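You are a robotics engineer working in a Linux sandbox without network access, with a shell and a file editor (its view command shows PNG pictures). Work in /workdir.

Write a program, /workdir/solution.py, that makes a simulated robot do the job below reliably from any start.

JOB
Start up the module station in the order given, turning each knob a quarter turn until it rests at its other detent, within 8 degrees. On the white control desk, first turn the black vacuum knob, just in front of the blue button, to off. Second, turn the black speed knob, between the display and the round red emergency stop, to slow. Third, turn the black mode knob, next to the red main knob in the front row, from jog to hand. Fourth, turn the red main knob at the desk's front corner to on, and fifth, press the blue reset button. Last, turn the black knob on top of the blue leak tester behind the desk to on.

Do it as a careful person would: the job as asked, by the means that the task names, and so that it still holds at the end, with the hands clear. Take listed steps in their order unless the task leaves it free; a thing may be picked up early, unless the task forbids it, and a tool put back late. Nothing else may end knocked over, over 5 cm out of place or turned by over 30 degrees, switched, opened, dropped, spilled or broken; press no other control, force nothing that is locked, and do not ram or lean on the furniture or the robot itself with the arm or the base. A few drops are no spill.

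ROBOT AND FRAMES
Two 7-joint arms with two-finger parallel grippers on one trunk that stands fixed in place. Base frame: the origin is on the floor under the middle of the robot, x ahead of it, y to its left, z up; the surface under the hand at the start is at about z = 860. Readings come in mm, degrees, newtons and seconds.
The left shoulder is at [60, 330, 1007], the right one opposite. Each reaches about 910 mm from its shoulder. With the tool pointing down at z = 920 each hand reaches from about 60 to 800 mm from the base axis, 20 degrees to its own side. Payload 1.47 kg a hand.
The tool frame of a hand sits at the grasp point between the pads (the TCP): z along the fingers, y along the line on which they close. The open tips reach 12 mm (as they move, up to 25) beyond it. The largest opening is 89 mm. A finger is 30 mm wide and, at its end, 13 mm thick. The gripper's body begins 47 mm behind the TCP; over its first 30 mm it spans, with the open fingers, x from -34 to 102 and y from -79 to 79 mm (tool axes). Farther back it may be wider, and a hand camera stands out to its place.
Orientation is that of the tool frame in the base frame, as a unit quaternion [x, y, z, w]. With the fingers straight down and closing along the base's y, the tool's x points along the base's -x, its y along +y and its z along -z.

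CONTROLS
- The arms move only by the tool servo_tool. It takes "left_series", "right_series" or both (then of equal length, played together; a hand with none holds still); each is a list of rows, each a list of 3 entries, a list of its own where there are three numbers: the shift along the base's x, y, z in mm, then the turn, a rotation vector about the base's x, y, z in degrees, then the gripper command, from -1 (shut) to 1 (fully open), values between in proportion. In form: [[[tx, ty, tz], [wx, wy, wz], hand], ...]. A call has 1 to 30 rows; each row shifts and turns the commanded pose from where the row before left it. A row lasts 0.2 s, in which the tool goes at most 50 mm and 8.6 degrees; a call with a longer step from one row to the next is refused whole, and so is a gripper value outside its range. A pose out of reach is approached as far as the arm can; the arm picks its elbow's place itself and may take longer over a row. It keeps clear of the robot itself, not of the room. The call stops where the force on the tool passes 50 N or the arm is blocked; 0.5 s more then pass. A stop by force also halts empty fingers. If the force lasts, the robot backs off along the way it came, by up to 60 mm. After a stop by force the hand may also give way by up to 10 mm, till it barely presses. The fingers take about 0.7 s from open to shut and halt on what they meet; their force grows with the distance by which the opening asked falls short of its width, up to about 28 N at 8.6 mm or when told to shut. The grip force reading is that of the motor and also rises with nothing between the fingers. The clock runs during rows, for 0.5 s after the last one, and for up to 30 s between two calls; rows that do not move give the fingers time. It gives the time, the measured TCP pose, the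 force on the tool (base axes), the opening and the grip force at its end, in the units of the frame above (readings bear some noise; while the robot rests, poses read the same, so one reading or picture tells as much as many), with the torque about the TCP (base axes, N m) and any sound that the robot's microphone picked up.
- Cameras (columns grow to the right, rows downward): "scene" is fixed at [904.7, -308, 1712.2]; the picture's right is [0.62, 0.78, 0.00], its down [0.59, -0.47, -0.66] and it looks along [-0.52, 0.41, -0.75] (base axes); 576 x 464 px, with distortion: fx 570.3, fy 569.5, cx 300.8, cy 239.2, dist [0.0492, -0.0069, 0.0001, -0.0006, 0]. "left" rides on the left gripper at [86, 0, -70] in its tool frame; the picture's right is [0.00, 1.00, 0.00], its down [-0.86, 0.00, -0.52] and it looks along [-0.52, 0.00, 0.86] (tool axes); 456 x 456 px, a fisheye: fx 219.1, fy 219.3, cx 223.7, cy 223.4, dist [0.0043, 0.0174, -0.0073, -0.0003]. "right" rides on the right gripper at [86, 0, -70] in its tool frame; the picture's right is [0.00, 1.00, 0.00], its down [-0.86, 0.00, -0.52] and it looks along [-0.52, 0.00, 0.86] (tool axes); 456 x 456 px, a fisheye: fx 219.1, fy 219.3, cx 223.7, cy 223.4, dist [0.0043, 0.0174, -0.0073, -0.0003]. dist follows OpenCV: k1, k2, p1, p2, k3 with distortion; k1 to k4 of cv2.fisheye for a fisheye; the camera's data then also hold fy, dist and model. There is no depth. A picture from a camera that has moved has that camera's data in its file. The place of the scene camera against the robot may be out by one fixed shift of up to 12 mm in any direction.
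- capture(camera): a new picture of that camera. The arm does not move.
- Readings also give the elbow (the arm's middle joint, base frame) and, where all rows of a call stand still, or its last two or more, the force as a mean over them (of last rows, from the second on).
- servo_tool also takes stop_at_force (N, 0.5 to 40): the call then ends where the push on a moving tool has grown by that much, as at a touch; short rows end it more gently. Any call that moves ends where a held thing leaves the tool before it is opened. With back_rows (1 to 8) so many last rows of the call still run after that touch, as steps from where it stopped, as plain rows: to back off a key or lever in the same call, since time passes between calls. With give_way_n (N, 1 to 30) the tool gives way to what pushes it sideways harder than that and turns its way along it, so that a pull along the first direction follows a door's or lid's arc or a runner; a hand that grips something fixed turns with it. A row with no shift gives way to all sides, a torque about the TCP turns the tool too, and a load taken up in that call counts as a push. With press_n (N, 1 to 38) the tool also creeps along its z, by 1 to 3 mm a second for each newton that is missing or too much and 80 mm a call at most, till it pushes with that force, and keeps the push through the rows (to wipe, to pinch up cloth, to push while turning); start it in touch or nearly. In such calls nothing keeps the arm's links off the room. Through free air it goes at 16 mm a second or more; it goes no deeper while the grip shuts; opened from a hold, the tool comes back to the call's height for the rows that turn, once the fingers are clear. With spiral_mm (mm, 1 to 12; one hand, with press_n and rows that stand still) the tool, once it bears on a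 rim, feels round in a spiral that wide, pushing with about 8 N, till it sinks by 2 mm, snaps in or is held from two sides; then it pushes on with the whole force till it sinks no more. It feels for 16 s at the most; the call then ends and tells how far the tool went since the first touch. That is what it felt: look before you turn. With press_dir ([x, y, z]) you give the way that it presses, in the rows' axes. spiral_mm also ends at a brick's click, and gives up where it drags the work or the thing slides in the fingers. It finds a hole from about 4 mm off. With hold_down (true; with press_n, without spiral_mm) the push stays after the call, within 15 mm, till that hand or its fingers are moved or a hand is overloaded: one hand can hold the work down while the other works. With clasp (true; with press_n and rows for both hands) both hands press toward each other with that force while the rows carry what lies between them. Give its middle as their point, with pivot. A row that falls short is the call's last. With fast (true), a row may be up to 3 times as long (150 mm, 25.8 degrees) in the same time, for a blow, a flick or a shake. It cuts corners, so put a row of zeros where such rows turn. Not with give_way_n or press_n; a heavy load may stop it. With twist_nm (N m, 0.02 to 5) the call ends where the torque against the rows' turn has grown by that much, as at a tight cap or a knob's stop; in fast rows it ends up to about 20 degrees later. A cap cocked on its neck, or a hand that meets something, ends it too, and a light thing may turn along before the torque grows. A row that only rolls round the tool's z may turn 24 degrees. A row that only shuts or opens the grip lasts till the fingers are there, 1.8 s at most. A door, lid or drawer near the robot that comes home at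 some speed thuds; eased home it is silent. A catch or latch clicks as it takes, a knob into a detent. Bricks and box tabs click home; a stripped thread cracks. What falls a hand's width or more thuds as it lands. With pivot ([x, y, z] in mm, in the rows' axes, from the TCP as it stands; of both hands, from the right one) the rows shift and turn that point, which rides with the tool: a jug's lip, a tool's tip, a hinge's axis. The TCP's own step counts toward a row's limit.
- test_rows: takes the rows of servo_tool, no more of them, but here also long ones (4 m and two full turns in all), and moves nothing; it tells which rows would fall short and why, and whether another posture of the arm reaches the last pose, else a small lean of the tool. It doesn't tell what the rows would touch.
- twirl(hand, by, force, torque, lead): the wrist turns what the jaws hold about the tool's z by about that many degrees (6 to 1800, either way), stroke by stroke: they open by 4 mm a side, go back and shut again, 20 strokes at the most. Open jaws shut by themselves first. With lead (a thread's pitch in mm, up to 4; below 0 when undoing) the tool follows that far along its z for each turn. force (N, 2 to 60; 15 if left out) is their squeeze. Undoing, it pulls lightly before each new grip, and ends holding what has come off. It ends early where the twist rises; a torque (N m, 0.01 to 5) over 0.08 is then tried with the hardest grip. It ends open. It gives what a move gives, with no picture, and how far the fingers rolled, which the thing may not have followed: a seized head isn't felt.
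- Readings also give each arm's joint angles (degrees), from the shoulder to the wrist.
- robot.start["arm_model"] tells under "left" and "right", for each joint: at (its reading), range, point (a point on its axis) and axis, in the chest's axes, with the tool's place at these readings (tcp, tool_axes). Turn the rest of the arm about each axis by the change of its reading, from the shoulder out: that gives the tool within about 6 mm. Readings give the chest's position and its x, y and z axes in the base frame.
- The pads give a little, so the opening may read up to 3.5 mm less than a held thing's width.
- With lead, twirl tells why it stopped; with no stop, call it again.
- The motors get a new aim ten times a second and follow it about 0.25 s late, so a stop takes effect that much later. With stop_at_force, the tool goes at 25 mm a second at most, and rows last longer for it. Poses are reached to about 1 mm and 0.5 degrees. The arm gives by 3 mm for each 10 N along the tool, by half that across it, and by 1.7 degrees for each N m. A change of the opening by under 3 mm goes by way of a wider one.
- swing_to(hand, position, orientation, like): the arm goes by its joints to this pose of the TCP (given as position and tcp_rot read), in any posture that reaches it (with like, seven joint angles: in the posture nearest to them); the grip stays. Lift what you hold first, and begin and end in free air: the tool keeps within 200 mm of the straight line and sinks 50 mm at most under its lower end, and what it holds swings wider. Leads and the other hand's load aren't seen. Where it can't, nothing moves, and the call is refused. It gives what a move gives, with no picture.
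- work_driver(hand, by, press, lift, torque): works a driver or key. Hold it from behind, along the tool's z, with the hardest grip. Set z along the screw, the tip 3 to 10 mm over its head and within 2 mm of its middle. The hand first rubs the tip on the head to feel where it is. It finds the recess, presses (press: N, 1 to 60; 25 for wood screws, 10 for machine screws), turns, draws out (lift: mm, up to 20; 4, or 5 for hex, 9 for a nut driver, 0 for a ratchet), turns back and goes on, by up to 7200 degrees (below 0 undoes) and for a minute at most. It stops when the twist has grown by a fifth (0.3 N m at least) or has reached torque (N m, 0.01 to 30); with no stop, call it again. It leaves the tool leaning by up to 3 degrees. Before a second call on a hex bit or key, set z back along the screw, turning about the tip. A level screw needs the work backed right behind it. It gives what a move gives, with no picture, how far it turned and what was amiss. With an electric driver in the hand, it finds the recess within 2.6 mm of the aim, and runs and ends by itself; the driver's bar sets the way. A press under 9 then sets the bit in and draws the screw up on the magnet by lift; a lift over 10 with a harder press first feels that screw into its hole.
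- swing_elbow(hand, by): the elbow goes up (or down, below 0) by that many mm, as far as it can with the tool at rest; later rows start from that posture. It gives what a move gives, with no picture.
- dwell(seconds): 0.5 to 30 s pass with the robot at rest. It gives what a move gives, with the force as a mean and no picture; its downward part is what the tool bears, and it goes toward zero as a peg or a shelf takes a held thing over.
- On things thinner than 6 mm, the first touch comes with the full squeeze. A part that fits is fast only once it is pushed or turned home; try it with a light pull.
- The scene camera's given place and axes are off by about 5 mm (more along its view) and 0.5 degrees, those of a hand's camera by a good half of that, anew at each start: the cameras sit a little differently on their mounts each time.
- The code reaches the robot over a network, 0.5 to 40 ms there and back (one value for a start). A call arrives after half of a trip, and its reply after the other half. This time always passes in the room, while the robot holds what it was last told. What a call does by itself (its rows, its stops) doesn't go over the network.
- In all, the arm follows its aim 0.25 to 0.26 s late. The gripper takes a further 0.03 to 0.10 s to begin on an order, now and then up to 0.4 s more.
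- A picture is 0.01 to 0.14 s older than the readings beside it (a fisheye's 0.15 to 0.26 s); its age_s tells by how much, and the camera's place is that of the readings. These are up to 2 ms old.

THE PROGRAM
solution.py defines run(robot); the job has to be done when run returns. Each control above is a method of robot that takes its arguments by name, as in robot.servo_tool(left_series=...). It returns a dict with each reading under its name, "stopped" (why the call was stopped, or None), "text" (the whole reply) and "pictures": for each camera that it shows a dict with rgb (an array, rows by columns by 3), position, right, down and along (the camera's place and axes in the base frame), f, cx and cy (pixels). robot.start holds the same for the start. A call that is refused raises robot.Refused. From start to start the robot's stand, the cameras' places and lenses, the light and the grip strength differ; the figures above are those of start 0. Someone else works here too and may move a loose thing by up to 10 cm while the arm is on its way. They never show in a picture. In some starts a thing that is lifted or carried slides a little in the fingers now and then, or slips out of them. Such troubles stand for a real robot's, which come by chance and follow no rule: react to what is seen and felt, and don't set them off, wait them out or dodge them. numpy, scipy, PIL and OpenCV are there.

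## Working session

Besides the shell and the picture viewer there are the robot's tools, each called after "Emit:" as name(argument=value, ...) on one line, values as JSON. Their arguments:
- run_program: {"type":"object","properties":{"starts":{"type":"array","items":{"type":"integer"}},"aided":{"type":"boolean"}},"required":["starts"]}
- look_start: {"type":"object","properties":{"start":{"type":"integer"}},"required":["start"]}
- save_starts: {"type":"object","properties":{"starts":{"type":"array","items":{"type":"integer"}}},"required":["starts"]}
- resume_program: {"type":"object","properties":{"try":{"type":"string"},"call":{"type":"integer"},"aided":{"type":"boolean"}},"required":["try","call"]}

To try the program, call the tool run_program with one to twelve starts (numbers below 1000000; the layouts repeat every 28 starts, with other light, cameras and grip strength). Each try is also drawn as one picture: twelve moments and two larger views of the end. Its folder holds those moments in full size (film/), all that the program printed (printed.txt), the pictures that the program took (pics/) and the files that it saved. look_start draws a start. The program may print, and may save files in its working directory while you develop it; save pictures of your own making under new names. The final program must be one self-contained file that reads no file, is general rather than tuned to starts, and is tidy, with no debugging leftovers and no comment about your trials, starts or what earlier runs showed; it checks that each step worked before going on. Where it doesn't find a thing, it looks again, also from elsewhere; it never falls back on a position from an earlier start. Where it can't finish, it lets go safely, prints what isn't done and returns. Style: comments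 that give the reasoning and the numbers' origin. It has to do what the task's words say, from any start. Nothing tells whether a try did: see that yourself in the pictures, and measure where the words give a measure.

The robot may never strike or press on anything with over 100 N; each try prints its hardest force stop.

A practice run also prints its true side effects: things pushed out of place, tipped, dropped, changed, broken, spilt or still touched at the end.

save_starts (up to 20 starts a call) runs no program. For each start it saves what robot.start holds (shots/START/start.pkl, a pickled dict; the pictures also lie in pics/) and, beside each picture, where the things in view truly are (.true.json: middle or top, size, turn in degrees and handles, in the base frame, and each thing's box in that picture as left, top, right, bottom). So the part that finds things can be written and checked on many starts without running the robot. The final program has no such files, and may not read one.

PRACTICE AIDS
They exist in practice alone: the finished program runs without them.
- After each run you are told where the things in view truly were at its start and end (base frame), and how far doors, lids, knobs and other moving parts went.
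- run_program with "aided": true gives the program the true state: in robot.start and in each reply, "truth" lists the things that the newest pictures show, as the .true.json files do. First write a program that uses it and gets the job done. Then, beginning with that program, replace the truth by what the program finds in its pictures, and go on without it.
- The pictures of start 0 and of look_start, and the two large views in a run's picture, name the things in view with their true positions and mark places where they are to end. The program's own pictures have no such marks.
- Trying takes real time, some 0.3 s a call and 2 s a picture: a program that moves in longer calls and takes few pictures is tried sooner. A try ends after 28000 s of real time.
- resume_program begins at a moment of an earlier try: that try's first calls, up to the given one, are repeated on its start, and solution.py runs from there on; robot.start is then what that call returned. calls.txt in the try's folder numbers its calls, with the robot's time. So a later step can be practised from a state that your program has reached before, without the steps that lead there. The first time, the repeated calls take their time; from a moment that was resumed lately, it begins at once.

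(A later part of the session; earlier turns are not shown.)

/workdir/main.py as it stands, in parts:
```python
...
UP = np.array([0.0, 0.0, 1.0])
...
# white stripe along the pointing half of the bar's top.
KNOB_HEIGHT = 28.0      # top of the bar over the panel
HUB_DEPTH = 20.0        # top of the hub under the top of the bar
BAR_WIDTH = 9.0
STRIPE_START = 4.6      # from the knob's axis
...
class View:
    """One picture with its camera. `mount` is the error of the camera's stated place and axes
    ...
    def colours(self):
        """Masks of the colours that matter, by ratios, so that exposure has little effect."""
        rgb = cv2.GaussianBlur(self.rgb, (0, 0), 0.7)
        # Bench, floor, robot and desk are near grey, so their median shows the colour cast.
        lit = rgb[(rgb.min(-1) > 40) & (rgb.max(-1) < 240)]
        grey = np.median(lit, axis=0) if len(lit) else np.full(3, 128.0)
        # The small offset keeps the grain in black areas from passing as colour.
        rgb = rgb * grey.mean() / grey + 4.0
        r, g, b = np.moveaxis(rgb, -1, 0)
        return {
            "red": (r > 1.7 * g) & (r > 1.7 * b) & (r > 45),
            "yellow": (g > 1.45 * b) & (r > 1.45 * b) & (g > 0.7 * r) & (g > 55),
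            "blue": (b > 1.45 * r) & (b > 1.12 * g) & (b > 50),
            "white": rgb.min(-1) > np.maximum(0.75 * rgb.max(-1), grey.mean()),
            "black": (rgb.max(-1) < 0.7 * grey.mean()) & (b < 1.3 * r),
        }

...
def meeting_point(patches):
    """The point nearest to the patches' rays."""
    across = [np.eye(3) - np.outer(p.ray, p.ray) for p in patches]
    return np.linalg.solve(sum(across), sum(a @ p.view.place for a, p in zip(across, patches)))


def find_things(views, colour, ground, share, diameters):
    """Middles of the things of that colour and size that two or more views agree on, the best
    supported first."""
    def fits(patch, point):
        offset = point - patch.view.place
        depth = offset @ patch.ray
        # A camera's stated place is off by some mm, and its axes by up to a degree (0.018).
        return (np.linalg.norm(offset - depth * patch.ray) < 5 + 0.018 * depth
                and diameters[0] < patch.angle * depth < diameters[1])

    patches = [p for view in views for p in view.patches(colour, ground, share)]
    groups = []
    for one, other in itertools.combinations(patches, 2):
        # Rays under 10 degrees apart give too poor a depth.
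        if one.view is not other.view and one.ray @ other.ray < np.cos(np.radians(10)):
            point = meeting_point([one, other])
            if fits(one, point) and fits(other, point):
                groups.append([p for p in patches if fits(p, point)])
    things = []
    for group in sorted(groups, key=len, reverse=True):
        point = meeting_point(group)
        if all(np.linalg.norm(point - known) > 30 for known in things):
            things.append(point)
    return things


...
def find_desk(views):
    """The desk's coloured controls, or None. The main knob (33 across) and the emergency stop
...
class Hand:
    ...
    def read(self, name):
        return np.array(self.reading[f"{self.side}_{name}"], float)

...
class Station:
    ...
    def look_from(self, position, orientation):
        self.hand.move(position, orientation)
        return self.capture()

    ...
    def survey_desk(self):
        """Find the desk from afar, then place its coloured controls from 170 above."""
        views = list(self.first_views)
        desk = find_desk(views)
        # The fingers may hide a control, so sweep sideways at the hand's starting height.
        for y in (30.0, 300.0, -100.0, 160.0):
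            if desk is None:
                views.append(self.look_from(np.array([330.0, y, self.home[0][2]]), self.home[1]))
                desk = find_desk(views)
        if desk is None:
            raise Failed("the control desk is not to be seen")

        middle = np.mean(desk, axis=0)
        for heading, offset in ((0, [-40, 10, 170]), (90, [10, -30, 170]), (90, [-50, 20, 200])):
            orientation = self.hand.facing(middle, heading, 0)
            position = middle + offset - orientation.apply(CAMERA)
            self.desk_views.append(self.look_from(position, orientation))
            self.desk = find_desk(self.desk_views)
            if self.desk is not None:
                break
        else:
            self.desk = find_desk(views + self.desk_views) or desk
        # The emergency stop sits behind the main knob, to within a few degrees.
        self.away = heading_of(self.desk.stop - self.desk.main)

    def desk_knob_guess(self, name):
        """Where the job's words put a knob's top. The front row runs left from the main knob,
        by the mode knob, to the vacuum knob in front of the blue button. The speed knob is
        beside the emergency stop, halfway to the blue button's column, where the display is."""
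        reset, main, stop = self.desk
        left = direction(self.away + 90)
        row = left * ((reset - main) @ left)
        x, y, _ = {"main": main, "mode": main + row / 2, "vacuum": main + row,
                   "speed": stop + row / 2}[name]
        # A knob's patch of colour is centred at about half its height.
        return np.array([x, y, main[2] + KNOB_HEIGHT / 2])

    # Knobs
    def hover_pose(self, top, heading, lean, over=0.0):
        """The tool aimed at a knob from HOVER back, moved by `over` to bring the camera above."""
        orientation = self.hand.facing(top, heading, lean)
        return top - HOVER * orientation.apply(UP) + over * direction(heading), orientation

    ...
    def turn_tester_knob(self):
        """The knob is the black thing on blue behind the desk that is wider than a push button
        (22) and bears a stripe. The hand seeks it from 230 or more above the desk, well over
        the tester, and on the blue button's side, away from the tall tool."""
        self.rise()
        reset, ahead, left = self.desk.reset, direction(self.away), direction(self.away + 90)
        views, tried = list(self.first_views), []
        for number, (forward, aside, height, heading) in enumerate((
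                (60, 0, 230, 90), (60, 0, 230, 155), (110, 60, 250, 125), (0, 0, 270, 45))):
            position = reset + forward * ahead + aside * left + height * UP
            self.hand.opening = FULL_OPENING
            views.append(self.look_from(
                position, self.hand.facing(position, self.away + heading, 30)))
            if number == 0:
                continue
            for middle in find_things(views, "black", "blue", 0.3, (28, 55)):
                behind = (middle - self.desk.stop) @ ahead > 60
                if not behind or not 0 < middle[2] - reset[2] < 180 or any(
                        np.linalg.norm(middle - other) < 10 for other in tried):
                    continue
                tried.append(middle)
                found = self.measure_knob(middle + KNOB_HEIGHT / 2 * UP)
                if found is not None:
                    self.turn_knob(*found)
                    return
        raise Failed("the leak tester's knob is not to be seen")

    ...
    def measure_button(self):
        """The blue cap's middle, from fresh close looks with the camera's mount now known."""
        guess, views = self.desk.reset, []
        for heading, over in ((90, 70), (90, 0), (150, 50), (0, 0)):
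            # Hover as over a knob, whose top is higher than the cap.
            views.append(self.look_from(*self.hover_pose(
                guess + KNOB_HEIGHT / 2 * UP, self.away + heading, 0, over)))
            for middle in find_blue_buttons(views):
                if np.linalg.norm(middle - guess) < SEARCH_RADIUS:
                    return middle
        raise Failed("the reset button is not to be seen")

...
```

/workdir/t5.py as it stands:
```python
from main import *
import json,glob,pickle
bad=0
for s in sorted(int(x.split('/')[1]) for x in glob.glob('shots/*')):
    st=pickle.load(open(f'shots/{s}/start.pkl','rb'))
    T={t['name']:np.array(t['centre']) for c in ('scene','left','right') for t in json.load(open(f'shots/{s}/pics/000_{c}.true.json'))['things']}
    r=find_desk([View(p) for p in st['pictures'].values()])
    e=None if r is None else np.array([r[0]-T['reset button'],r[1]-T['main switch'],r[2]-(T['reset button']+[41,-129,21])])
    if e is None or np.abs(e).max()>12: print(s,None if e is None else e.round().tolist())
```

View /workdir/v/a.png

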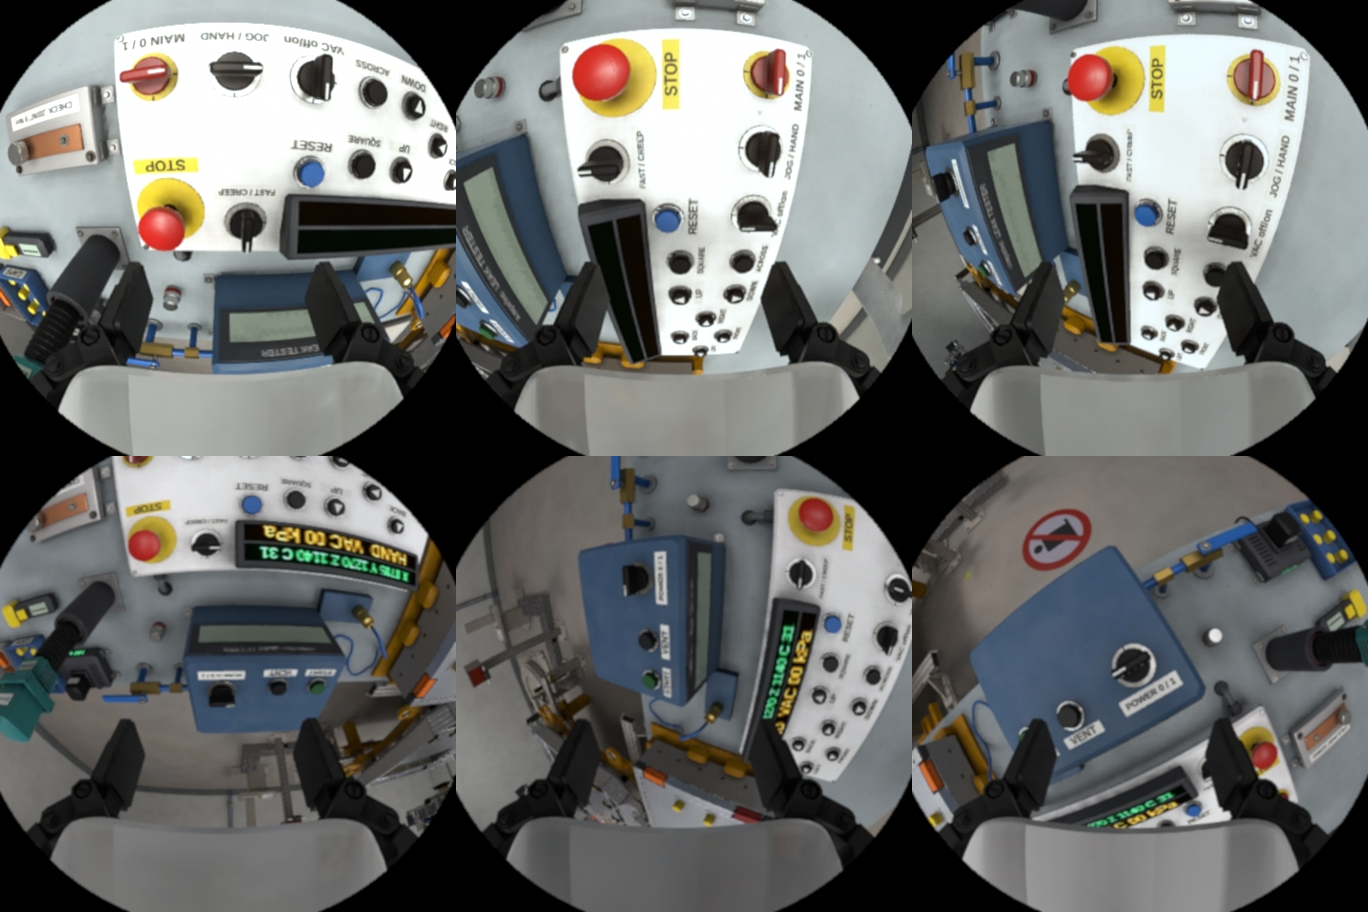

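View /workdir/start0/pics/000_scene.png

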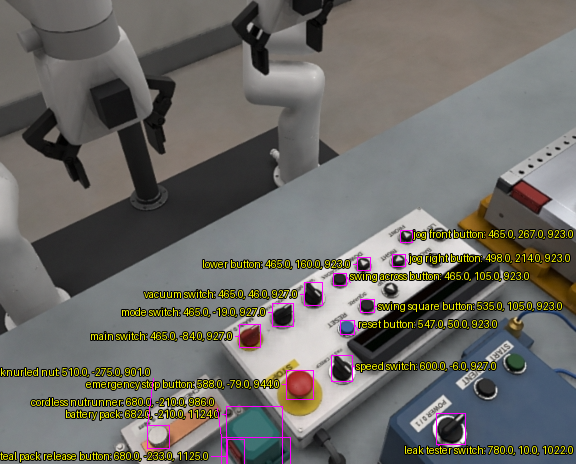

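```bash
cd /workdir && cat > t6.py <<'E'
import pickle,numpy as np,cv2,sys
from main import *
tiles=[]
for s,n in ((15,'V1'),(15,'V3'),(56,'V3'),(27,'V1')):
    d={n:p for n,p,r in pickle.load(open(f'runs/006_start{s}/x_shots.pkl','rb'))}
    v=View(d[n]); c=v.colours
    m=np.zeros_like(d[n]['rgb']); m[c['white']]=(120,120,120); m[c['black']]=(40,60,40); m[c['red']]=(255,0,0); m[c['yellow']]=(255,255,0); m[c['blue']]=(0,80,255)
    tiles.append(np.vstack([d[n]['rgb'][:300],m[:300]]))
cv2.imwrite('v/a.png',np.hstack(tiles)[...,::-1])
d={n:p for n,p,r in pickle.load(open(f'runs/006_start15/x_shots.pkl','rb'))}
print(d['V1']['rgb'][58:96:3,152])
E
python t6.py
```

```text
[[188 120  97]
 [201 133 127]
 [201 129 123]
 [162  69  64]
 [255 254 253]
 [219 168 163]
 [151  52  44]
 [130  70  66]
 [133  84  80]
 [150  97  92]
 [178 119 113]
 [192 127 119]
 [169 121  62]]
```

View /workdir/v/a.png

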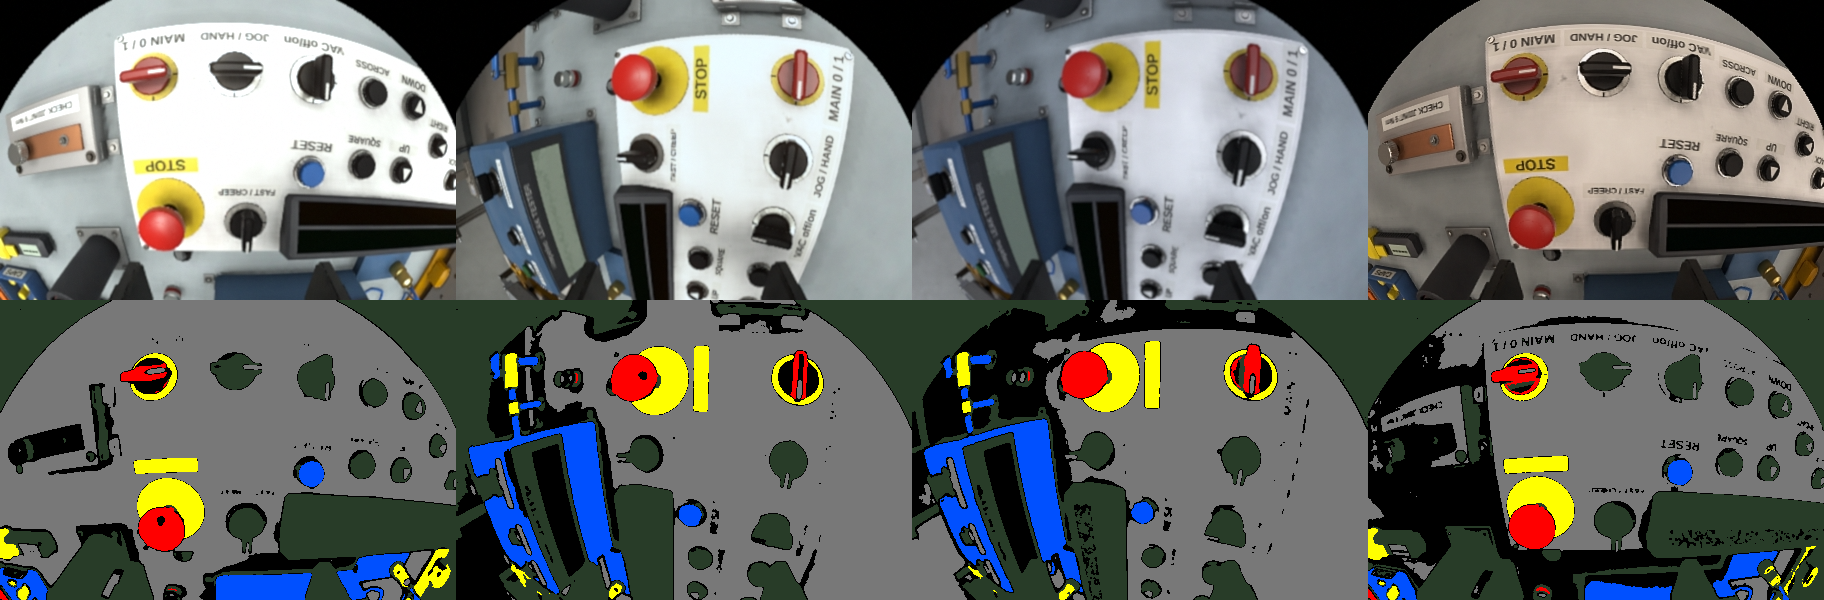

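```bash
cd /workdir && python - <<'E'
s=open('main.py').read()
def rep(a,b):
    global s
    assert s.count(a)==1,(s.count(a),a)
    s=s.replace(a,b)
rep('''        r, g, b = np.moveaxis(rgb, -1, 0)
        return {
            "red": (r > 1.7 * g) & (r > 1.7 * b) & (r > 45),
''','''        r, g, b = np.moveaxis(rgb, -1, 0)
        return {
            # Glare pales the main knob's hub, so red is told by its hue: G and B stay alike.
            "red": (r > 1.35 * np.maximum(g, b)) & (np.abs(g - b) < 0.35 * (r - g)) & (r > 45),
''')
rep('''def find_things(views, colour, ground, share, diameters):
    """Middles of the things of that colour and size that two or more views agree on, the best
    supported first."""''','''def find_things(views, colour, ground, share, diameters, support=2):
    """Middles of the things of that colour and size that `support` or more views agree on, the
    best supported first."""''')
rep('''        point = meeting_point(group)
        if all(np.linalg.norm(point - known) > 30 for known in things):
''','''        point = meeting_point(group)
        if len(group) >= support and all(np.linalg.norm(point - known) > 30 for known in things):
''')
open('main.py','w').write(s)
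E
python t5.py; python t6.py >/dev/null; python - <<'E'
import pickle,numpy as np,cv2,json
from main import *
for s,dy in ((2,50),(56,0),(106,50),(27,50),(15,50),(10,100)):
    sh=pickle.load(open(f'runs/006_start{s}/x_shots.pkl','rb'))
    d={n:p for n,p,r in sh}
    for names in (('V1','V2'),('V2','V3'),('V1','V2','V3')):
        r=find_desk([View(d[n]) for n in names])
        print(s,names,r and (np.array(r)-[[547,50+dy,927],[465,-84+dy,923],[588,-79+dy,944]]).round().tolist())
    st=pickle.load(open(f'shots/{s}/start.pkl','rb'))
    vs=[View(p) for p in st['pictures'].values()]
    for names in (('T1','T2'),('T1','T2','T3')):
        print('   T',[(p-[780,10+dy,1018]).round().tolist() for p in find_things(vs+[View(d[n]) for n in names],'black','blue',.3,(28,55),3)])
E
```

```text
11 None
26 [[-5.0, -4.0, 9.0], [-5.0, -2.0, 11.0], [-10.0, -4.0, 14.0]]
100 [[8.0, 4.0, -15.0], [6.0, -1.0, -16.0], [9.0, 0.0, -9.0]]
2 ('V1', 'V2') [[2.0, 2.0, -15.0], [0.0, -4.0, -7.0], [3.0, -2.0, -2.0]]
2 ('V2', 'V3') [[1.0, -3.0, -5.0], [3.0, -3.0, -1.0], [1.0, -0.0, 5.0]]
2 ('V1', 'V2', 'V3') [[1.0, -2.0, -8.0], [2.0, -3.0, -2.0], [1.0, -1.0, 4.0]]
   T [[-0.0, -1.0, -2.0]]
   T [[1.0, -1.0, -3.0]]
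56 ('V1', 'V2') [[3.0, 7.0, -23.0], [-6.0, -9.0, -13.0], [7.0, -8.0, -10.0]]
56 ('V2', 'V3') [[1.0, -3.0, -4.0], [-0.0, -5.0, 0.0], [3.0, -4.0, 4.0]]
56 ('V1', 'V2', 'V3') [[1.0, 0.0, -9.0], [-2.0, -6.0, -2.0], [2.0, -4.0, 1.0]]
   T [[-0.0, -4.0, -3.0]]
   T [[1.0, -4.0, -3.0]]
106 ('V1', 'V2') [[2.0, -5.0, -3.0], [5.0, -2.0, 10.0], [-1.0, -0.0, 12.0]]
106 ('V2', 'V3') [[4.0, -3.0, -1.0], [4.0, -2.0, 0.0], [2.0, 1.0, 10.0]]
106 ('V1', 'V2', 'V3') [[1.0, -7.0, 4.0], [5.0, -2.0, 9.0], [-3.0, 1.0, 15.0]]
   T [[14.0, -1.0, -11.0]]
   T [[9.0, -1.0, -8.0]]
27 ('V1', 'V2') [[-2.0, -2.0, 1.0], [2.0, 3.0, 8.0], [-4.0, 4.0, 10.0]]
27 ('V2', 'V3') [[-3.0, -1.0, -4.0], [-1.0, -0.0, 3.0], [-4.0, 1.0, 4.0]]
27 ('V1', 'V2', 'V3') [[-2.0, 1.0, -5.0], [-0.0, 0.0, 1.0], [-1.0, 2.0, 3.0]]
   T [[-7.0, 0.0, 2.0]]
   T [[-5.0, -0.0, 1.0]]
15 ('V1', 'V2') [[-2.0, 2.0, -6.0], [-2.0, -1.0, 0.0], [0.0, -0.0, -0.0]]
15 ('V2', 'V3') [[-2.0, 1.0, -7.0], [-3.0, -2.0, 2.0], [-2.0, -1.0, 1.0]]
15 ('V1', 'V2', 'V3') [[-1.0, 3.0, -9.0], [-3.0, -2.0, -2.0], [1.0, -1.0, -2.0]]
   T [[-3.0, 0.0, -1.0]]
   T [[-3.0, 0.0, -1.0]]
10 ('V1', 'V2') [[3.0, 5.0, -18.0], [-1.0, -7.0, -7.0], [6.0, -4.0, -2.0]]
10 ('V2', 'V3') [[3.0, -2.0, -4.0], [3.0, -5.0, -1.0], [4.0, -2.0, 6.0]]
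10 ('V1', 'V2', 'V3') [[2.0, -1.0, -6.0], [2.0, -5.0, 1.0], [2.0, -2.0, 7.0]]
   T [[4.0, -2.0, -4.0]]
   T [[4.0, -1.0, -4.0]]
```

View /workdir/v/a.png

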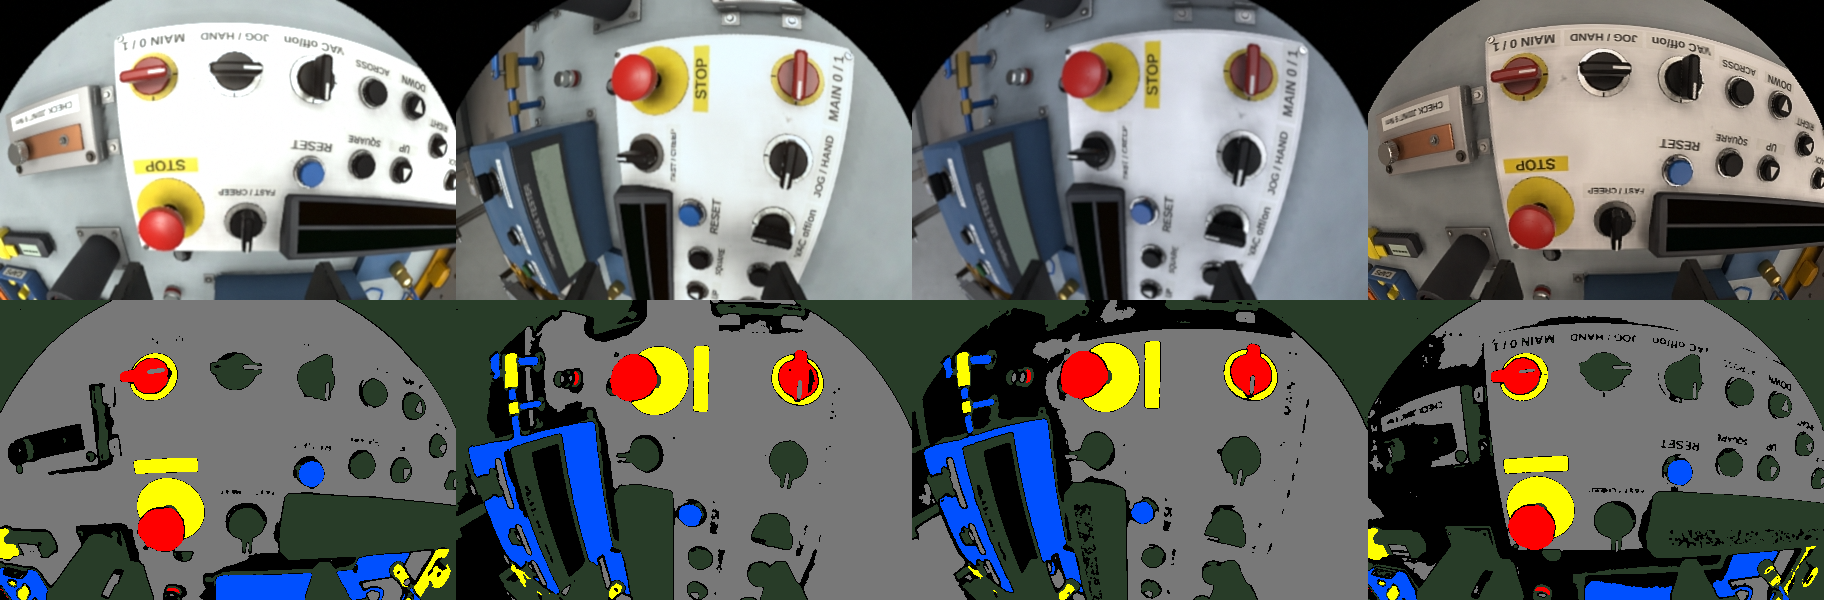

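```bash
cd /workdir && python - <<'E'
s=open('main.py').read()
def rep(a,b):
    global s
    assert s.count(a)==1,(s.count(a),a)
    s=s.replace(a,b)
rep('''KNOB_HEIGHT = 28.0      # top of the bar over the panel
HUB_DEPTH = 20.0        # top of the hub under the top of the bar
''','''HUB_DEPTH = 20.0        # top of the hub under the top of the bar; a knob's patch centres there
''')
rep('''        middle = np.mean(desk, axis=0)
        for heading, offset in ((0, [-40, 10, 170]), (90, [10, -30, 170]), (90, [-50, 20, 200])):
''','''        # The first two looks share their heading, so the camera's mounting error shifts both
        # alike and spares the depth. The others are for when those don't show all three.
        middle = np.mean(desk, axis=0)
        for heading, offset in ((90, [-60, -15, 170]), (90, [30, -15, 170]),
                                (90, [-20, 30, 210]), (0, [-40, 10, 170])):
''')
rep('''        # A knob's patch of colour is centred at about half its height.
        return np.array([x, y, main[2] + KNOB_HEIGHT / 2])
''','''        return np.array([x, y, self.knob_level()])

    def knob_level(self):
        """The height of the desk's knob tops: that of the first one, once it is measured."""
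        return self.measured[0][0][2] if self.measured else self.desk.main[2] + HUB_DEPTH
''')
rep('''            for middle in find_things(views, "black", "blue", 0.3, (28, 55)):
''','''            # Two rays may cross by chance among the many dark spots, but hardly three.
            for middle in find_things(views, "black", "blue", 0.3, (28, 55), support=3):
''')
rep('''middle + KNOB_HEIGHT / 2 * UP)
                if found''','''middle + HUB_DEPTH * UP)
                if found''')
rep('''        for heading, over in ((90, 70), (90, 0), (150, 50), (0, 0)):
            # Hover as over a knob, whose top is higher than the cap.
            views.append(self.look_from(*self.hover_pose(
                guess + KNOB_HEIGHT / 2 * UP, self.away + heading, 0, over)))
''','''        # Hover as over a knob, since those stand higher than the cap.
        above = np.append(guess[:2], self.knob_level())
        for heading, over in ((90, 70), (90, 0), (150, 50), (0, 0)):
            views.append(self.look_from(*self.hover_pose(above, self.away + heading, 0, over)))
''')
open('main.py','w').write(s)
E
grep -n KNOB_HEIGHT main.py; cat main.py dev.py > solution.py; python -c "import solution"
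```

```text
(no output)
```

Emit:
run_program(starts=[56])

```text
start 56: the program ran to its end; ended at 144 s after 97 calls; force stops 0; side effects: none; picture: runs/007_start56/film.png
truly, at the start (base frame, mm): vacuum switch middle [465.0, 46.0, 927.0], turned to 90.0 degrees (shut 0.0, open 90.0); speed switch middle [600.0, -6.0, 927.0], turned to 90.0 degrees (shut 0.0, open 90.0); mode switch middle [465.0, -19.0, 927.0], turned to 0.0 degrees (shut 0.0, open 90.0); main switch middle [465.0, -84.0, 927.0], turned to 0.0 degrees (shut 0.0, open 90.0); reset button middle [547.0, 50.0, 923.0], slid to -0.0 (shut 0.0, open 4.0); leak tester switch middle [780.0, 10.0, 1022.0], turned to 0.0 degrees (shut 0.0, open 90.0); lower button middle [465.0, 160.0, 923.0], slid to -0.0 (shut 0.0, open 4.0); swing across button middle [465.0, 105.0, 923.0], slid to -0.0 (shut 0.0, open 4.0); jog front button middle [465.0, 267.0, 923.0], slid to -0.0 (shut 0.0, open 4.0); jog right button middle [498.0, 214.0, 923.0], slid to -0.0 (shut 0.0, open 4.0); raise button middle [535.0, 160.0, 923.0], slid to -0.0 (shut 0.0, open 4.0); swing square button middle [535.0, 105.0, 923.0], slid to -0.0 (shut 0.0, open 4.0); jog left button middle [498.0, 320.0, 923.0], slid to -0.0 (shut 0.0, open 4.0); jog back button middle [535.0, 267.0, 923.0], slid to -0.0 (shut 0.0, open 4.0); battery pack middle [682.0, -210.0, 1124.0], turned -90.0 degrees; terminal cover middle [570.0, 457.0, 989.0], turned -90.0 degrees
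truly, at the end (base frame, mm): vacuum switch middle [465.0, 46.0, 927.0], turned to -0.0 degrees (shut 0.0, open 90.0); speed switch middle [600.0, -6.0, 927.0], turned to -0.0 degrees (shut 0.0, open 90.0); mode switch middle [465.0, -19.0, 927.0], turned to 90.0 degrees (shut 0.0, open 90.0); main switch middle [465.0, -84.0, 927.0], turned to 90.0 degrees (shut 0.0, open 90.0); reset button middle [547.0, 50.0, 923.0], slid to -0.0 (shut 0.0, open 4.0); leak tester switch middle [780.0, 10.0, 1022.0], turned to 90.0 degrees (shut 0.0, open 90.0); lower button middle [465.0, 160.0, 923.0], slid to -0.0 (shut 0.0, open 4.0); swing across button middle [465.0, 105.0, 923.0], slid to -0.0 (shut 0.0, open 4.0); jog front button middle [465.0, 267.0, 923.0], slid to -0.0 (shut 0.0, open 4.0); jog right button middle [498.0, 214.0, 923.0], slid to -0.0 (shut 0.0, open 4.0); raise button middle [535.0, 160.0, 923.0], slid to -0.0 (shut 0.0, open 4.0); swing square button middle [535.0, 105.0, 923.0], slid to -0.0 (shut 0.0, open 4.0); jog left button middle [498.0, 320.0, 923.0], slid to -0.0 (shut 0.0, open 4.0); jog back button middle [535.0, 267.0, 923.0], slid to -0.0 (shut 0.0, open 4.0); teal pack release button middle [680.0, -233.0, 1125.0], turned to -0.0 degrees (shut 0.0, open 8.0); battery pack middle [682.0, -210.0, 1124.0], turned -90.0 degrees
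truly, parts that move: vacuum switch turns from 0 (shut) to 90 (open) degrees: 90 at the start, -0 to 90 on the way, -0 at the end; speed switch turns from 0 (shut) to 90 (open) degrees: 90 at the start, -0 to 90 on the way, -0 at the end; mode switch turns from 0 (shut) to 90 (open) degrees: 0 at the start, 0 to 90 on the way, 90 at the end; main switch turns from 0 (shut) to 90 (open) degrees: 0 at the start, 0 to 90 on the way, 90 at the end; reset button slides from 0 (shut) to 4 (open) mm: -0 at the start, -0 to 4 on the way, -0 at the end; leak tester switch turns from 0 (shut) to 90 (open) degrees: 0 at the start, 0 to 90 on the way, 90 at the end; lower button slides from 0 (shut) to 4 (open) mm: -0 at the start, -0 to -0 on the way, -0 at the end; swing across button slides from 0 (shut) to 4 (open) mm: -0 at the start, -0 to -0 on the way, -0 at the end
Done: vacuum knob to off
Done: speed knob to slow
Done: mode knob to hand
Done: main knob to on
Done: press reset
Done: leak tester to on
```

```bash
cd /workdir && cut -c1-210 runs/007_start56/log.txt | sed 's/np.float64//g'
```

```text
2.4 r 9 [  -7.2 -238.4    0. ] [0. 0. 0.] -> [299.2, -329.7, 1286.3] F [0.1, 0.4, 0.3] Tz 0.01 op 88.9 q4,7 [86.7, -165.6]  
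   # find_things (3, 'red', [[463.0, -91.0, 922.0], [587.0, -85.0, 946.0], [528.0, -39.0, 1007.0], [511.0, -157.0, 823.0]])
   # find_things (3, 'blue', [[546.0, 46.0, 920.0]])
6.2 l 13 [ 126.  -154.9 -211.4] [ 0.  0. 90.] -> [472.1, 27.5, 1029.5] F [-0.2, 0.5, 0.3] Tz 0.0 op 88.9 q4,7 [98.9, -54.7]  
   # find_things (1, 'red', [])
   # find_things (1, 'blue', [])
7.7 l 4 [90.   0.4 -0. ] [ 0. -0. -0.] -> [563.0, 28.6, 1029.6] F [-0.3, -0.4, 0.5] Tz 0.02 op 88.9 q4,7 [77.7, -61.9]  
   # find_things (2, 'red', [[465.0, -89.0, 922.0], [590.0, -82.0, 948.0]])
   # find_things (2, 'blue', [[549.0, 48.0, 919.0]])
10.5 l 10 [-167.6   50.4  -26.2] [-20.  -8.  63.] -> [395.1, 79.2, 1004.2] F [-0.1, -0.6, -0.3] Tz 0.02 op 29.6 q4,7 [142.2, 14.1]  
   # read_knob ([458.1, 43.5, 942.3], ([468.2, 45.5, 942.3], -0.0))
13.0 l 9 [60.2 14.2  3.1] [ 19.   9. -60.] -> [454.8, 93.7, 1006.8] F [-0.2, 0.6, -0.1] Tz 0.03 op 29.6 q4,7 [113.8, -54.9]  
   # read_knob ([458.1, 43.5, 942.3], ([466.4, 43.2, 942.3], 0.1))
   # adjust ([-0.61, 1.68, 0.44, -0.08, -0.02, -0.01], [467.3, 46.6, 937.4], [0.0, 0.0])
16.3 l 13 [ 12.5 -47.1  -4.4] [  0.   0. -93.] -> [466.2, 45.6, 1002.8] F [-0.3, -0.3, 0.3] Tz 0.02 op 29.6 q4,7 [106.9, -146.0]  
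   # read_knob ([467.3, 46.6, 937.4], ([469.3, 42.7, 937.4], -0.0))
   # adjust ([1.47, 1.99, 2.35, -0.05, 0.1, 0.03], [464.4, 45.3, 945.0], [0.2, 0.2, 0.1])
   # measure_knob ([464.4, 45.3, 945.0], -0.0)
17.5 l 2 [-1.8 -0.3  7.2] [0. 0. 0.] -> [464.3, 45.8, 1009.4] F [-0.4, 0.0, -0.6] Tz 0.02 op 29.6 q4,7 [105.5, -145.6]  
20.3 l 3 [  0.1  -0.5 -52.4] [-0. -0.  0.] -> [465.9, 45.2, 956.2] F [1.1, -0.4, 0.2] Tz 0.0 op 29.6 q4,7 [112.5, -145.9]  
21.2 l 2 [-1.5  0.1  0.8] [ 0.  0. -0.] -> [464.6, 45.5, 957.2] F [0.7, 0.2, -0.3] Tz -0.01 op 29.6 q4,7 [112.1, -146.1]  
22.8 l 2 [0. 0. 0.] [0. 0. 0.] -> [464.7, 45.8, 957.2] F [1.0, 0.4, 0.4] Tz -0.02 op 8.7 q4,7 [112.1, -146.0]  
27.4 l 20 [0. 0. 0.] [ 0.  0. 92.] -> [464.9, 45.6, 957.2] F [0.7, 0.8, -0.2] Tz -0.43 op 9.2 q4,7 [112.3, -55.6] click stopped in row 20 (left hand): the torque grew by the amount asked; th
28.5 l 2 [0. 0. 0.] [0. 0. 0.] -> [464.9, 45.6, 957.2] F [-0.3, -0.9, 0.7] Tz -0.01 op 29.9 q4,7 [112.3, -55.1]  
29.8 l 4 [-0.   0.1 41. ] [0. 0. 0.] -> [464.3, 45.8, 997.9] F [0.2, 0.4, -0.1] Tz -0.02 op 29.9 q4,7 [107.6, -54.6]  
   # stroke (0, -0.0, 90.0)
30.8 l 2 [ 0.1 -0.5 12.1] [ 0. -0. -1.] -> [464.1, 46.5, 1010.0] F [-0.4, 0.1, -0.1] Tz 0.02 op 29.9 q4,7 [106.0, -55.6]  
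   # read_knob ([464.4, 45.3, 945.0], ([464.2, 44.9, 945.0], 89.6))
33.4 l 10 [ 58.9 -27.6  -3.9] [-19.  -9.  63.] -> [523.9, 17.3, 1006.5] F [0.2, 0.2, -0.4] Tz 0.02 op 29.9 q4,7 [114.4, 7.1]  
   # read_knob ([586.2, -15.9, 945.0], ([599.2, -5.8, 945.0], 0.2))
35.9 l 9 [59.5 16.7  3.5] [ 19.   9. -60.] -> [582.2, 35.4, 1008.6] F [0.2, -0.4, 0.0] Tz -0.01 op 29.9 q4,7 [76.8, -60.9]  
   # read_knob ([586.2, -15.9, 945.0], ([599.2, -6.8, 945.0], -0.2))
   # adjust ([1.51, 2.03, 2.55, -0.06, 0.11, 0.02], [599.5, -5.8, 942.4], [0.1, 0.1])
39.2 l 13 [ 17.3 -41.2  -1.2] [  0.  -0. -93.] -> [600.3, -7.5, 1009.1] F [-0.3, 0.0, 1.2] Tz 0.04 op 29.9 q4,7 [60.7, -147.0]  
   # read_knob ([599.5, -5.8, 942.4], ([600.2, -5.9, 942.4], -0.9))
   # adjust ([1.46, 1.84, 3.27, -0.03, 0.11, 0.02], [599.4, -6.0, 942.9], [0.1, 0.2, 0.2])
   # measure_knob ([599.4, -6.0, 942.9], -0.2)
40.4 l 2 [-0.9  1.5 -1.2] [ 0. -0. -0.] -> [599.4, -5.6, 1007.5] F [-0.3, -0.2, -0.3] Tz 0.01 op 29.9 q4,7 [62.4, -147.4]  
43.2 l 3 [  0.   -0.4 -52.6] [-0.  0.  0.] -> [598.9, -5.8, 953.1] F [-0.1, 0.6, 0.3] Tz -0.01 op 29.9 q4,7 [71.9, -147.8]  
44.1 l 2 [ 0.5 -0.2  1.8] [-0.  0.  0.] -> [600.0, -6.4, 955.1] F [-1.2, 0.0, 0.8] Tz -0.02 op 29.9 q4,7 [70.7, -148.1]  
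45.4 l 2 [0. 0. 0.] [0. 0. 0.] -> [599.9, -6.2, 954.9] F [-0.6, 0.7, -0.3] Tz 0.14 op 9.2 q4,7 [70.7, -147.8]  
50.0 l 20 [0. 0. 0.] [ 0.  0. 92.] -> [599.7, -6.3, 954.9] F [0.5, 0.2, -0.1] Tz -0.43 op 9.2 q4,7 [71.9, -61.9] click stopped in row 20 (left hand): the torque grew by the amount asked; th
51.1 l 2 [0. 0. 0.] [0. 0. 0.] -> [599.7, -6.4, 954.9] F [0.2, -0.6, -0.1] Tz -0.01 op 30.2 q4,7 [71.9, -61.0]  
52.4 l 4 [-0.3  0.2 41. ] [0. 0. 0.] -> [599.6, -7.0, 996.0] F [0.3, -0.5, 0.8] Tz 0.04 op 30.2 q4,7 [65.1, -60.5]  
   # stroke (0, -0.2, 89.8)
53.4 l 2 [-0.2  1.  11.9] [ 0.  0. -2.] -> [599.7, -4.9, 1007.4] F [0.1, -0.7, 0.8] Tz -0.02 op 30.2 q4,7 [62.1, -62.2]  
   # read_knob ([599.4, -6.0, 942.9], ([600.0, -5.5, 942.9], 90.7))
56.0 l 10 [-199.3   19.4   -1.3] [-21.  -6.  64.] -> [400.4, 14.9, 1006.2] F [0.3, 0.1, 0.3] Tz 0.0 op 30.2 q4,7 [134.3, 19.5]  
   # read_knob ([461.7, -22.8, 945.0], ([464.9, -19.2, 945.0], 90.2))
58.5 l 9 [58.6 12.2  3.8] [ 20.   6. -60.] -> [457.7, 27.1, 1011.4] F [-0.2, 0.7, -0.7] Tz -0.03 op 30.2 q4,7 [104.6, -50.6]  
   # read_knob ([461.7, -22.8, 945.0], ([464.6, -19.9, 945.0], 89.8))
   # adjust ([1.5, 1.86, 3.66, -0.04, 0.1, 0.01], [464.7, -19.3, 943.4], [0.2, 0.2])
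59.9 l 3 [  7.  -46.4  -3. ] [ 0.  0. -3.] -> [465.9, -20.6, 1006.8] F [-0.1, 0.2, 0.4] Tz 0.01 op 30.2 q4,7 [95.6, -51.4]  
   # read_knob ([464.7, -19.3, 943.4], ([463.9, -20.0, 943.4], 90.5))
   # adjust ([1.63, 2.08, 2.9, -0.07, -0.0, 0.37], [464.5, -19.4, 943.3], [0.5, 0.1, 0.6])
   # measure_knob ([464.5, -19.4, 943.3], 90.2)
61.1 l 2 [-1.4  1.2  1.5] [-0. -0. -0.] -> [463.8, -19.0, 1008.7] F [-0.5, 0.2, 0.0] Tz 0.01 op 30.2 q4,7 [96.6, -51.8]  
63.9 l 3 [  0.7  -0.4 -53.4] [0. 0. 0.] -> [465.5, -20.3, 956.4] F [-0.2, -0.2, 1.4] Tz -0.03 op 30.2 q4,7 [102.6, -51.7]  
64.8 l 2 [-1.   0.9 -1.1] [ 0.  0. -0.] -> [464.6, -18.5, 955.5] F [-0.2, -0.1, -0.5] Tz 0.03 op 30.2 q4,7 [103.2, -51.7]  
66.1 l 2 [0. 0. 0.] [0. 0. 0.] -> [465.1, -18.5, 955.5] F [2.7, 0.4, -0.2] Tz -0.19 op 9.2 q4,7 [103.2, -52.0]  
70.8 l 20 [0. 0. 0.] [  0.   0. -93.] -> [465.2, -19.0, 955.5] F [0.8, -0.3, -0.1] Tz 0.54 op 9.2 q4,7 [103.4, -140.7] click stopped in row 20 (left hand): the torque grew by the amount asked; th
71.9 l 2 [0. 0. 0.] [0. 0. 0.] -> [465.2, -19.0, 955.5] F [0.2, 0.2, 0.9] Tz 0.0 op 29.9 q4,7 [103.4, -141.1]  
73.2 l 4 [-0.2  0.2 41. ] [0. 0. 0.] -> [464.8, -18.8, 997.4] F [-1.1, 0.0, -0.8] Tz 0.02 op 29.9 q4,7 [98.5, -141.0]  
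   # stroke (0, 90.2, 0.2)
74.1 l 2 [-0.3 -0.6 10.9] [0. 0. 1.] -> [464.2, -19.3, 1008.8] F [0.4, 0.7, -0.3] Tz 0.01 op 29.9 q4,7 [96.3, -139.7]  
   # read_knob ([464.5, -19.4, 943.3], ([464.9, -19.2, 943.3], -0.4))
78.9 l 21 [-58.9 -31.1  -2.7] [-23.  15. 152.] -> [406.4, -50.3, 1006.0] F [0.1, 0.5, 0.4] Tz -0.02 op 29.9 q4,7 [124.3, 22.7]  
   # read_knob ([465.4, -89.0, 945.0], ([464.6, -83.6, 945.0], 89.8))
81.6 l 10 [56.2 11.2  4. ] [ 20.   5. -61.] -> [461.8, -40.8, 1009.7] F [-1.2, -0.9, -0.2] Tz 0.01 op 29.9 q4,7 [92.6, -45.0]  
   # read_knob ([465.4, -89.0, 945.0], ([464.4, -84.1, 945.0], 89.7))
   # adjust ([1.64, 2.1, 2.93, -0.07, 0.0, 0.36], [464.5, -83.7, 943.7], [0.1, 0.1])
83.2 l 3 [  2.7 -42.9  -1. ] [-0. -0. -3.] -> [464.7, -81.5, 1008.1] F [1.6, 0.0, -0.2] Tz 0.0 op 29.9 q4,7 [84.4, -45.2]  
   # read_knob ([464.5, -83.7, 943.7], ([464.8, -84.1, 943.7], 89.9))
   # adjust ([1.5, 2.08, 2.65, -0.07, 0.07, 0.2], [464.7, -83.7, 943.0], [0.1, 0.3, 0.3])
   # measure_knob ([464.7, -83.7, 943.0], 89.8)
84.5 l 2 [-0.  -2.2 -0.1] [ 0. -0. -0.] -> [465.3, -84.5, 1009.1] F [-1.0, -0.1, -0.2] Tz 0.0 op 29.9 q4,7 [83.2, -44.7]  
87.3 l 3 [ -0.6   0.8 -54.1] [-0.  0. -0.] -> [465.4, -84.1, 953.9] F [-0.1, -0.2, 0.1] Tz 0.0 op 29.9 q4,7 [90.7, -44.6]  
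88.3 l 2 [-0.7  0.4  1.1] [-0.  0. -0.] -> [464.5, -83.4, 955.0] F [-0.2, -0.4, -1.2] Tz 0.04 op 29.9 q4,7 [90.7, -45.5]  
89.4 l 2 [0. 0. 0.] [0. 0. 0.] -> [465.1, -83.6, 955.0] F [2.8, -0.6, 0.9] Tz -0.01 op 8.9 q4,7 [90.6, -45.5]  
94.0 l 20 [0. 0. 0.] [  0.   0. -92.] -> [465.3, -84.2, 955.2] F [0.7, -1.1, 0.2] Tz 0.5 op 9.3 q4,7 [90.5, -132.7] click stopped in row 20 (left hand): the torque grew by the amount asked; th
95.1 l 2 [0. 0. 0.] [0. 0. 0.] -> [465.3, -84.2, 955.2] F [0.9, -0.7, 0.3] Tz 0.0 op 29.8 q4,7 [90.5, -133.2]  
96.4 l 4 [ 0.  0. 41.] [0. 0. 0.] -> [464.8, -82.8, 997.1] F [0.8, -1.4, 0.7] Tz 0.03 op 30.2 q4,7 [85.5, -133.3]  
   # stroke (0, 89.8, -0.2)
97.3 l 2 [-0.1 -0.9 10.9] [0. 0. 1.] -> [464.4, -84.2, 1006.6] F [-0.3, -0.2, -0.1] Tz -0.02 op 29.9 q4,7 [83.8, -132.4]  
   # read_knob ([464.7, -83.7, 943.0], ([465.7, -84.0, 943.0], -0.8))
100.6 l 13 [ 80.6 202.5   3.4] [ 0.  0. 93.] -> [546.4, 118.9, 1010.7] F [0.7, 0.7, -0.1] Tz 0.01 op 0.0 q4,7 [97.2, -63.8]  
   # find_things (1, 'blue', [])
102.0 l 4 [  2.4 -70.5  -0.7] [-0.  0. -0.] -> [547.5, 48.6, 1011.1] F [-0.2, -0.2, -0.4] Tz 0.0 op 0.0 q4,7 [88.0, -57.1]  
   # find_things (2, 'blue', [[546.0, 51.0, 920.0]])
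   # measure_button [546.3, 50.8, 919.6]
103.1 l 2 [ -1.2   2.2 -26.5] [-0.  0. -0.] -> [547.7, 50.8, 983.2] F [-0.2, 0.1, 0.1] Tz 0.01 op 0.0 q4,7 [92.5, -58.0]  
105.0 l 2 [ -1.4  -0.  -29.6] [0. 0. 0.] -> [547.1, 51.7, 954.7] F [0.7, -0.3, 0.8] Tz 0.03 op 0.0 q4,7 [95.7, -57.3]  
106.0 l 2 [-0.8 -0.9 -1.1] [-0. -0. -0.] -> [545.6, 50.0, 953.7] F [1.5, -0.1, 0.6] Tz 0.01 op 0.0 q4,7 [96.4, -57.2]  
108.0 l 12 [  0.   0. -22.] [0. 0. 0.] -> [545.1, 48.7, 947.3] F [0.7, 0.8, 2.0] Tz 0.0 op 0.0 q4,7 [97.0, -57.1] click stopped in row 7 (left hand): the force on the tool changed by as much
109.1 l 3 [ 0.  0. -4.] [0. 0. 0.] -> [545.6, 48.8, 946.7] F [-3.0, 2.3, 7.7] Tz 0.02 op 0.0 q4,7 [97.2, -57.0]  
110.4 l 4 [-0.2  0.1 41. ] [0. 0. 0.] -> [545.4, 50.2, 983.4] F [-0.6, -0.5, 0.0] Tz 0.03 op 0.0 q4,7 [93.0, -57.1]  
111.7 l 4 [ 0.   0.  65.8] [0. 0. 0.] -> [545.1, 49.8, 1049.5] F [-0.7, 0.3, -0.3] Tz -0.02 op 0.0 q4,7 [82.7, -57.0]  
113.3 l 5 [63.6  1.9 99.7] [-13. -27.  -3.] -> [609.2, 51.4, 1148.9] F [0.8, -0.1, -0.1] Tz -0.01 op 88.7 q4,7 [92.6, -63.3]  
115.9 l 10 [-0.5  0.3  0.3] [-31.  15.  60.] -> [607.4, 50.9, 1148.4] F [-0.3, 0.4, 0.4] Tz 0.03 op 88.7 q4,7 [93.8, 5.7]  
   # find_things (5, 'black', [[779.0, 6.0, 1015.0]])
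119.1 l 5 [ 97.5  -8.8 -56.7] [ 4. -2. -5.] -> [705.2, 42.1, 1091.8] F [0.0, 0.1, 0.2] Tz 0.03 op 29.6 q4,7 [76.5, -3.9]  
   # read_knob ([779.2, 6.1, 1035.5], ([780.1, 9.7, 1035.5], 90.4))
121.6 l 9 [41.6 27.3 -0.1] [ 29. -13. -55.] -> [747.4, 68.8, 1090.7] F [0.1, -0.5, -0.4] Tz -0.02 op 29.6 q4,7 [65.4, -68.6]  
   # read_knob ([779.2, 6.1, 1035.5], ([780.2, 11.0, 1035.5], 89.3))
   # adjust ([1.4, 1.61, 2.94, -0.17, 0.08, 0.08], [779.4, 10.4, 1037.7], [0.6, 0.5])
123.2 l 3 [  3.2 -45.6   3.8] [ 2.  0. -2.] -> [748.6, 22.9, 1096.2] F [-0.7, -0.3, -0.2] Tz -0.02 op 29.6 q4,7 [52.2, -66.3]  
   # read_knob ([779.4, 10.4, 1037.7], ([779.0, 9.6, 1037.7], 89.0))
   # adjust ([1.46, 1.73, 2.66, -0.15, 0.04, 0.17], [779.8, 10.2, 1036.5], [0.5, 0.8, 0.2])
   # measure_knob ([779.8, 10.2, 1036.5], 89.3)
124.6 l 2 [ 2.4  0.1 -2.9] [ 0. -0. -1.] -> [751.4, 23.3, 1093.6] F [-0.5, 0.6, 0.2] Tz 0.03 op 29.6 q4,7 [51.7, -67.0]  
127.2 l 3 [ 19.5  -9.1 -43.3] [ 0.  0. -0.] -> [771.3, 16.1, 1050.5] F [-0.3, -0.4, -0.5] Tz -0.02 op 29.6 q4,7 [49.1, -67.7]  
128.1 l 2 [-0.4 -1.9 -0.2] [ 0. -0.  0.] -> [771.1, 14.6, 1050.6] F [0.5, -0.4, 0.5] Tz 0.0 op 29.6 q4,7 [48.9, -67.0]  
129.9 l 2 [0. 0. 0.] [0. 0. 0.] -> [770.2, 13.4, 1051.4] F [-0.2, -2.0, 3.3] Tz 0.01 op 13.3 q4,7 [48.2, -67.0]  
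134.2 l 19 [ 0.   0.  -3.9] [ 39. -17. -76.] -> [769.7, 14.5, 1055.9] F [-4.9, 2.0, 10.4] Tz 0.06 op 10.8 q4,7 [49.1, -149.2] click 
136.2 l 2 [0. 0. 0.] [0. 0. 0.] -> [769.7, 14.5, 1055.9] F [-0.1, 0.1, -0.6] Tz 0.01 op 29.6 q4,7 [49.2, -149.1]  
137.5 l 4 [-18.5   8.   35.7] [0. 0. 0.] -> [752.4, 20.8, 1081.7] F [0.0, 0.2, 0.4] Tz -0.01 op 29.6 q4,7 [53.5, -149.3]  
   # stroke (29, 89.3, -0.7)
138.4 l 2 [-1.4  2.2 11.6] [-1.  1.  2.] -> [749.7, 22.3, 1093.5] F [-0.5, 0.2, -0.2] Tz 0.03 op 29.6 q4,7 [52.1, -147.0]  
   # read_knob ([779.8, 10.2, 1036.5], ([785.1, 9.3, 1036.5], -1.9))
139.9 l 4 [-17.8   7.9  34.9] [0. 0. 0.] -> [732.9, 31.4, 1128.0] F [-0.3, 0.1, -0.5] Tz -0.01 op 29.6 q4,7 [53.2, -147.4]  
143.6 l 16 [-386.8  151.4  112.9] [12. 26. -2.] -> [347.6, 182.2, 1240.6] F [-0.1, 0.4, 0.1] Tz 0.03 op 29.6 q4,7 [90.1, -160.4]  
```

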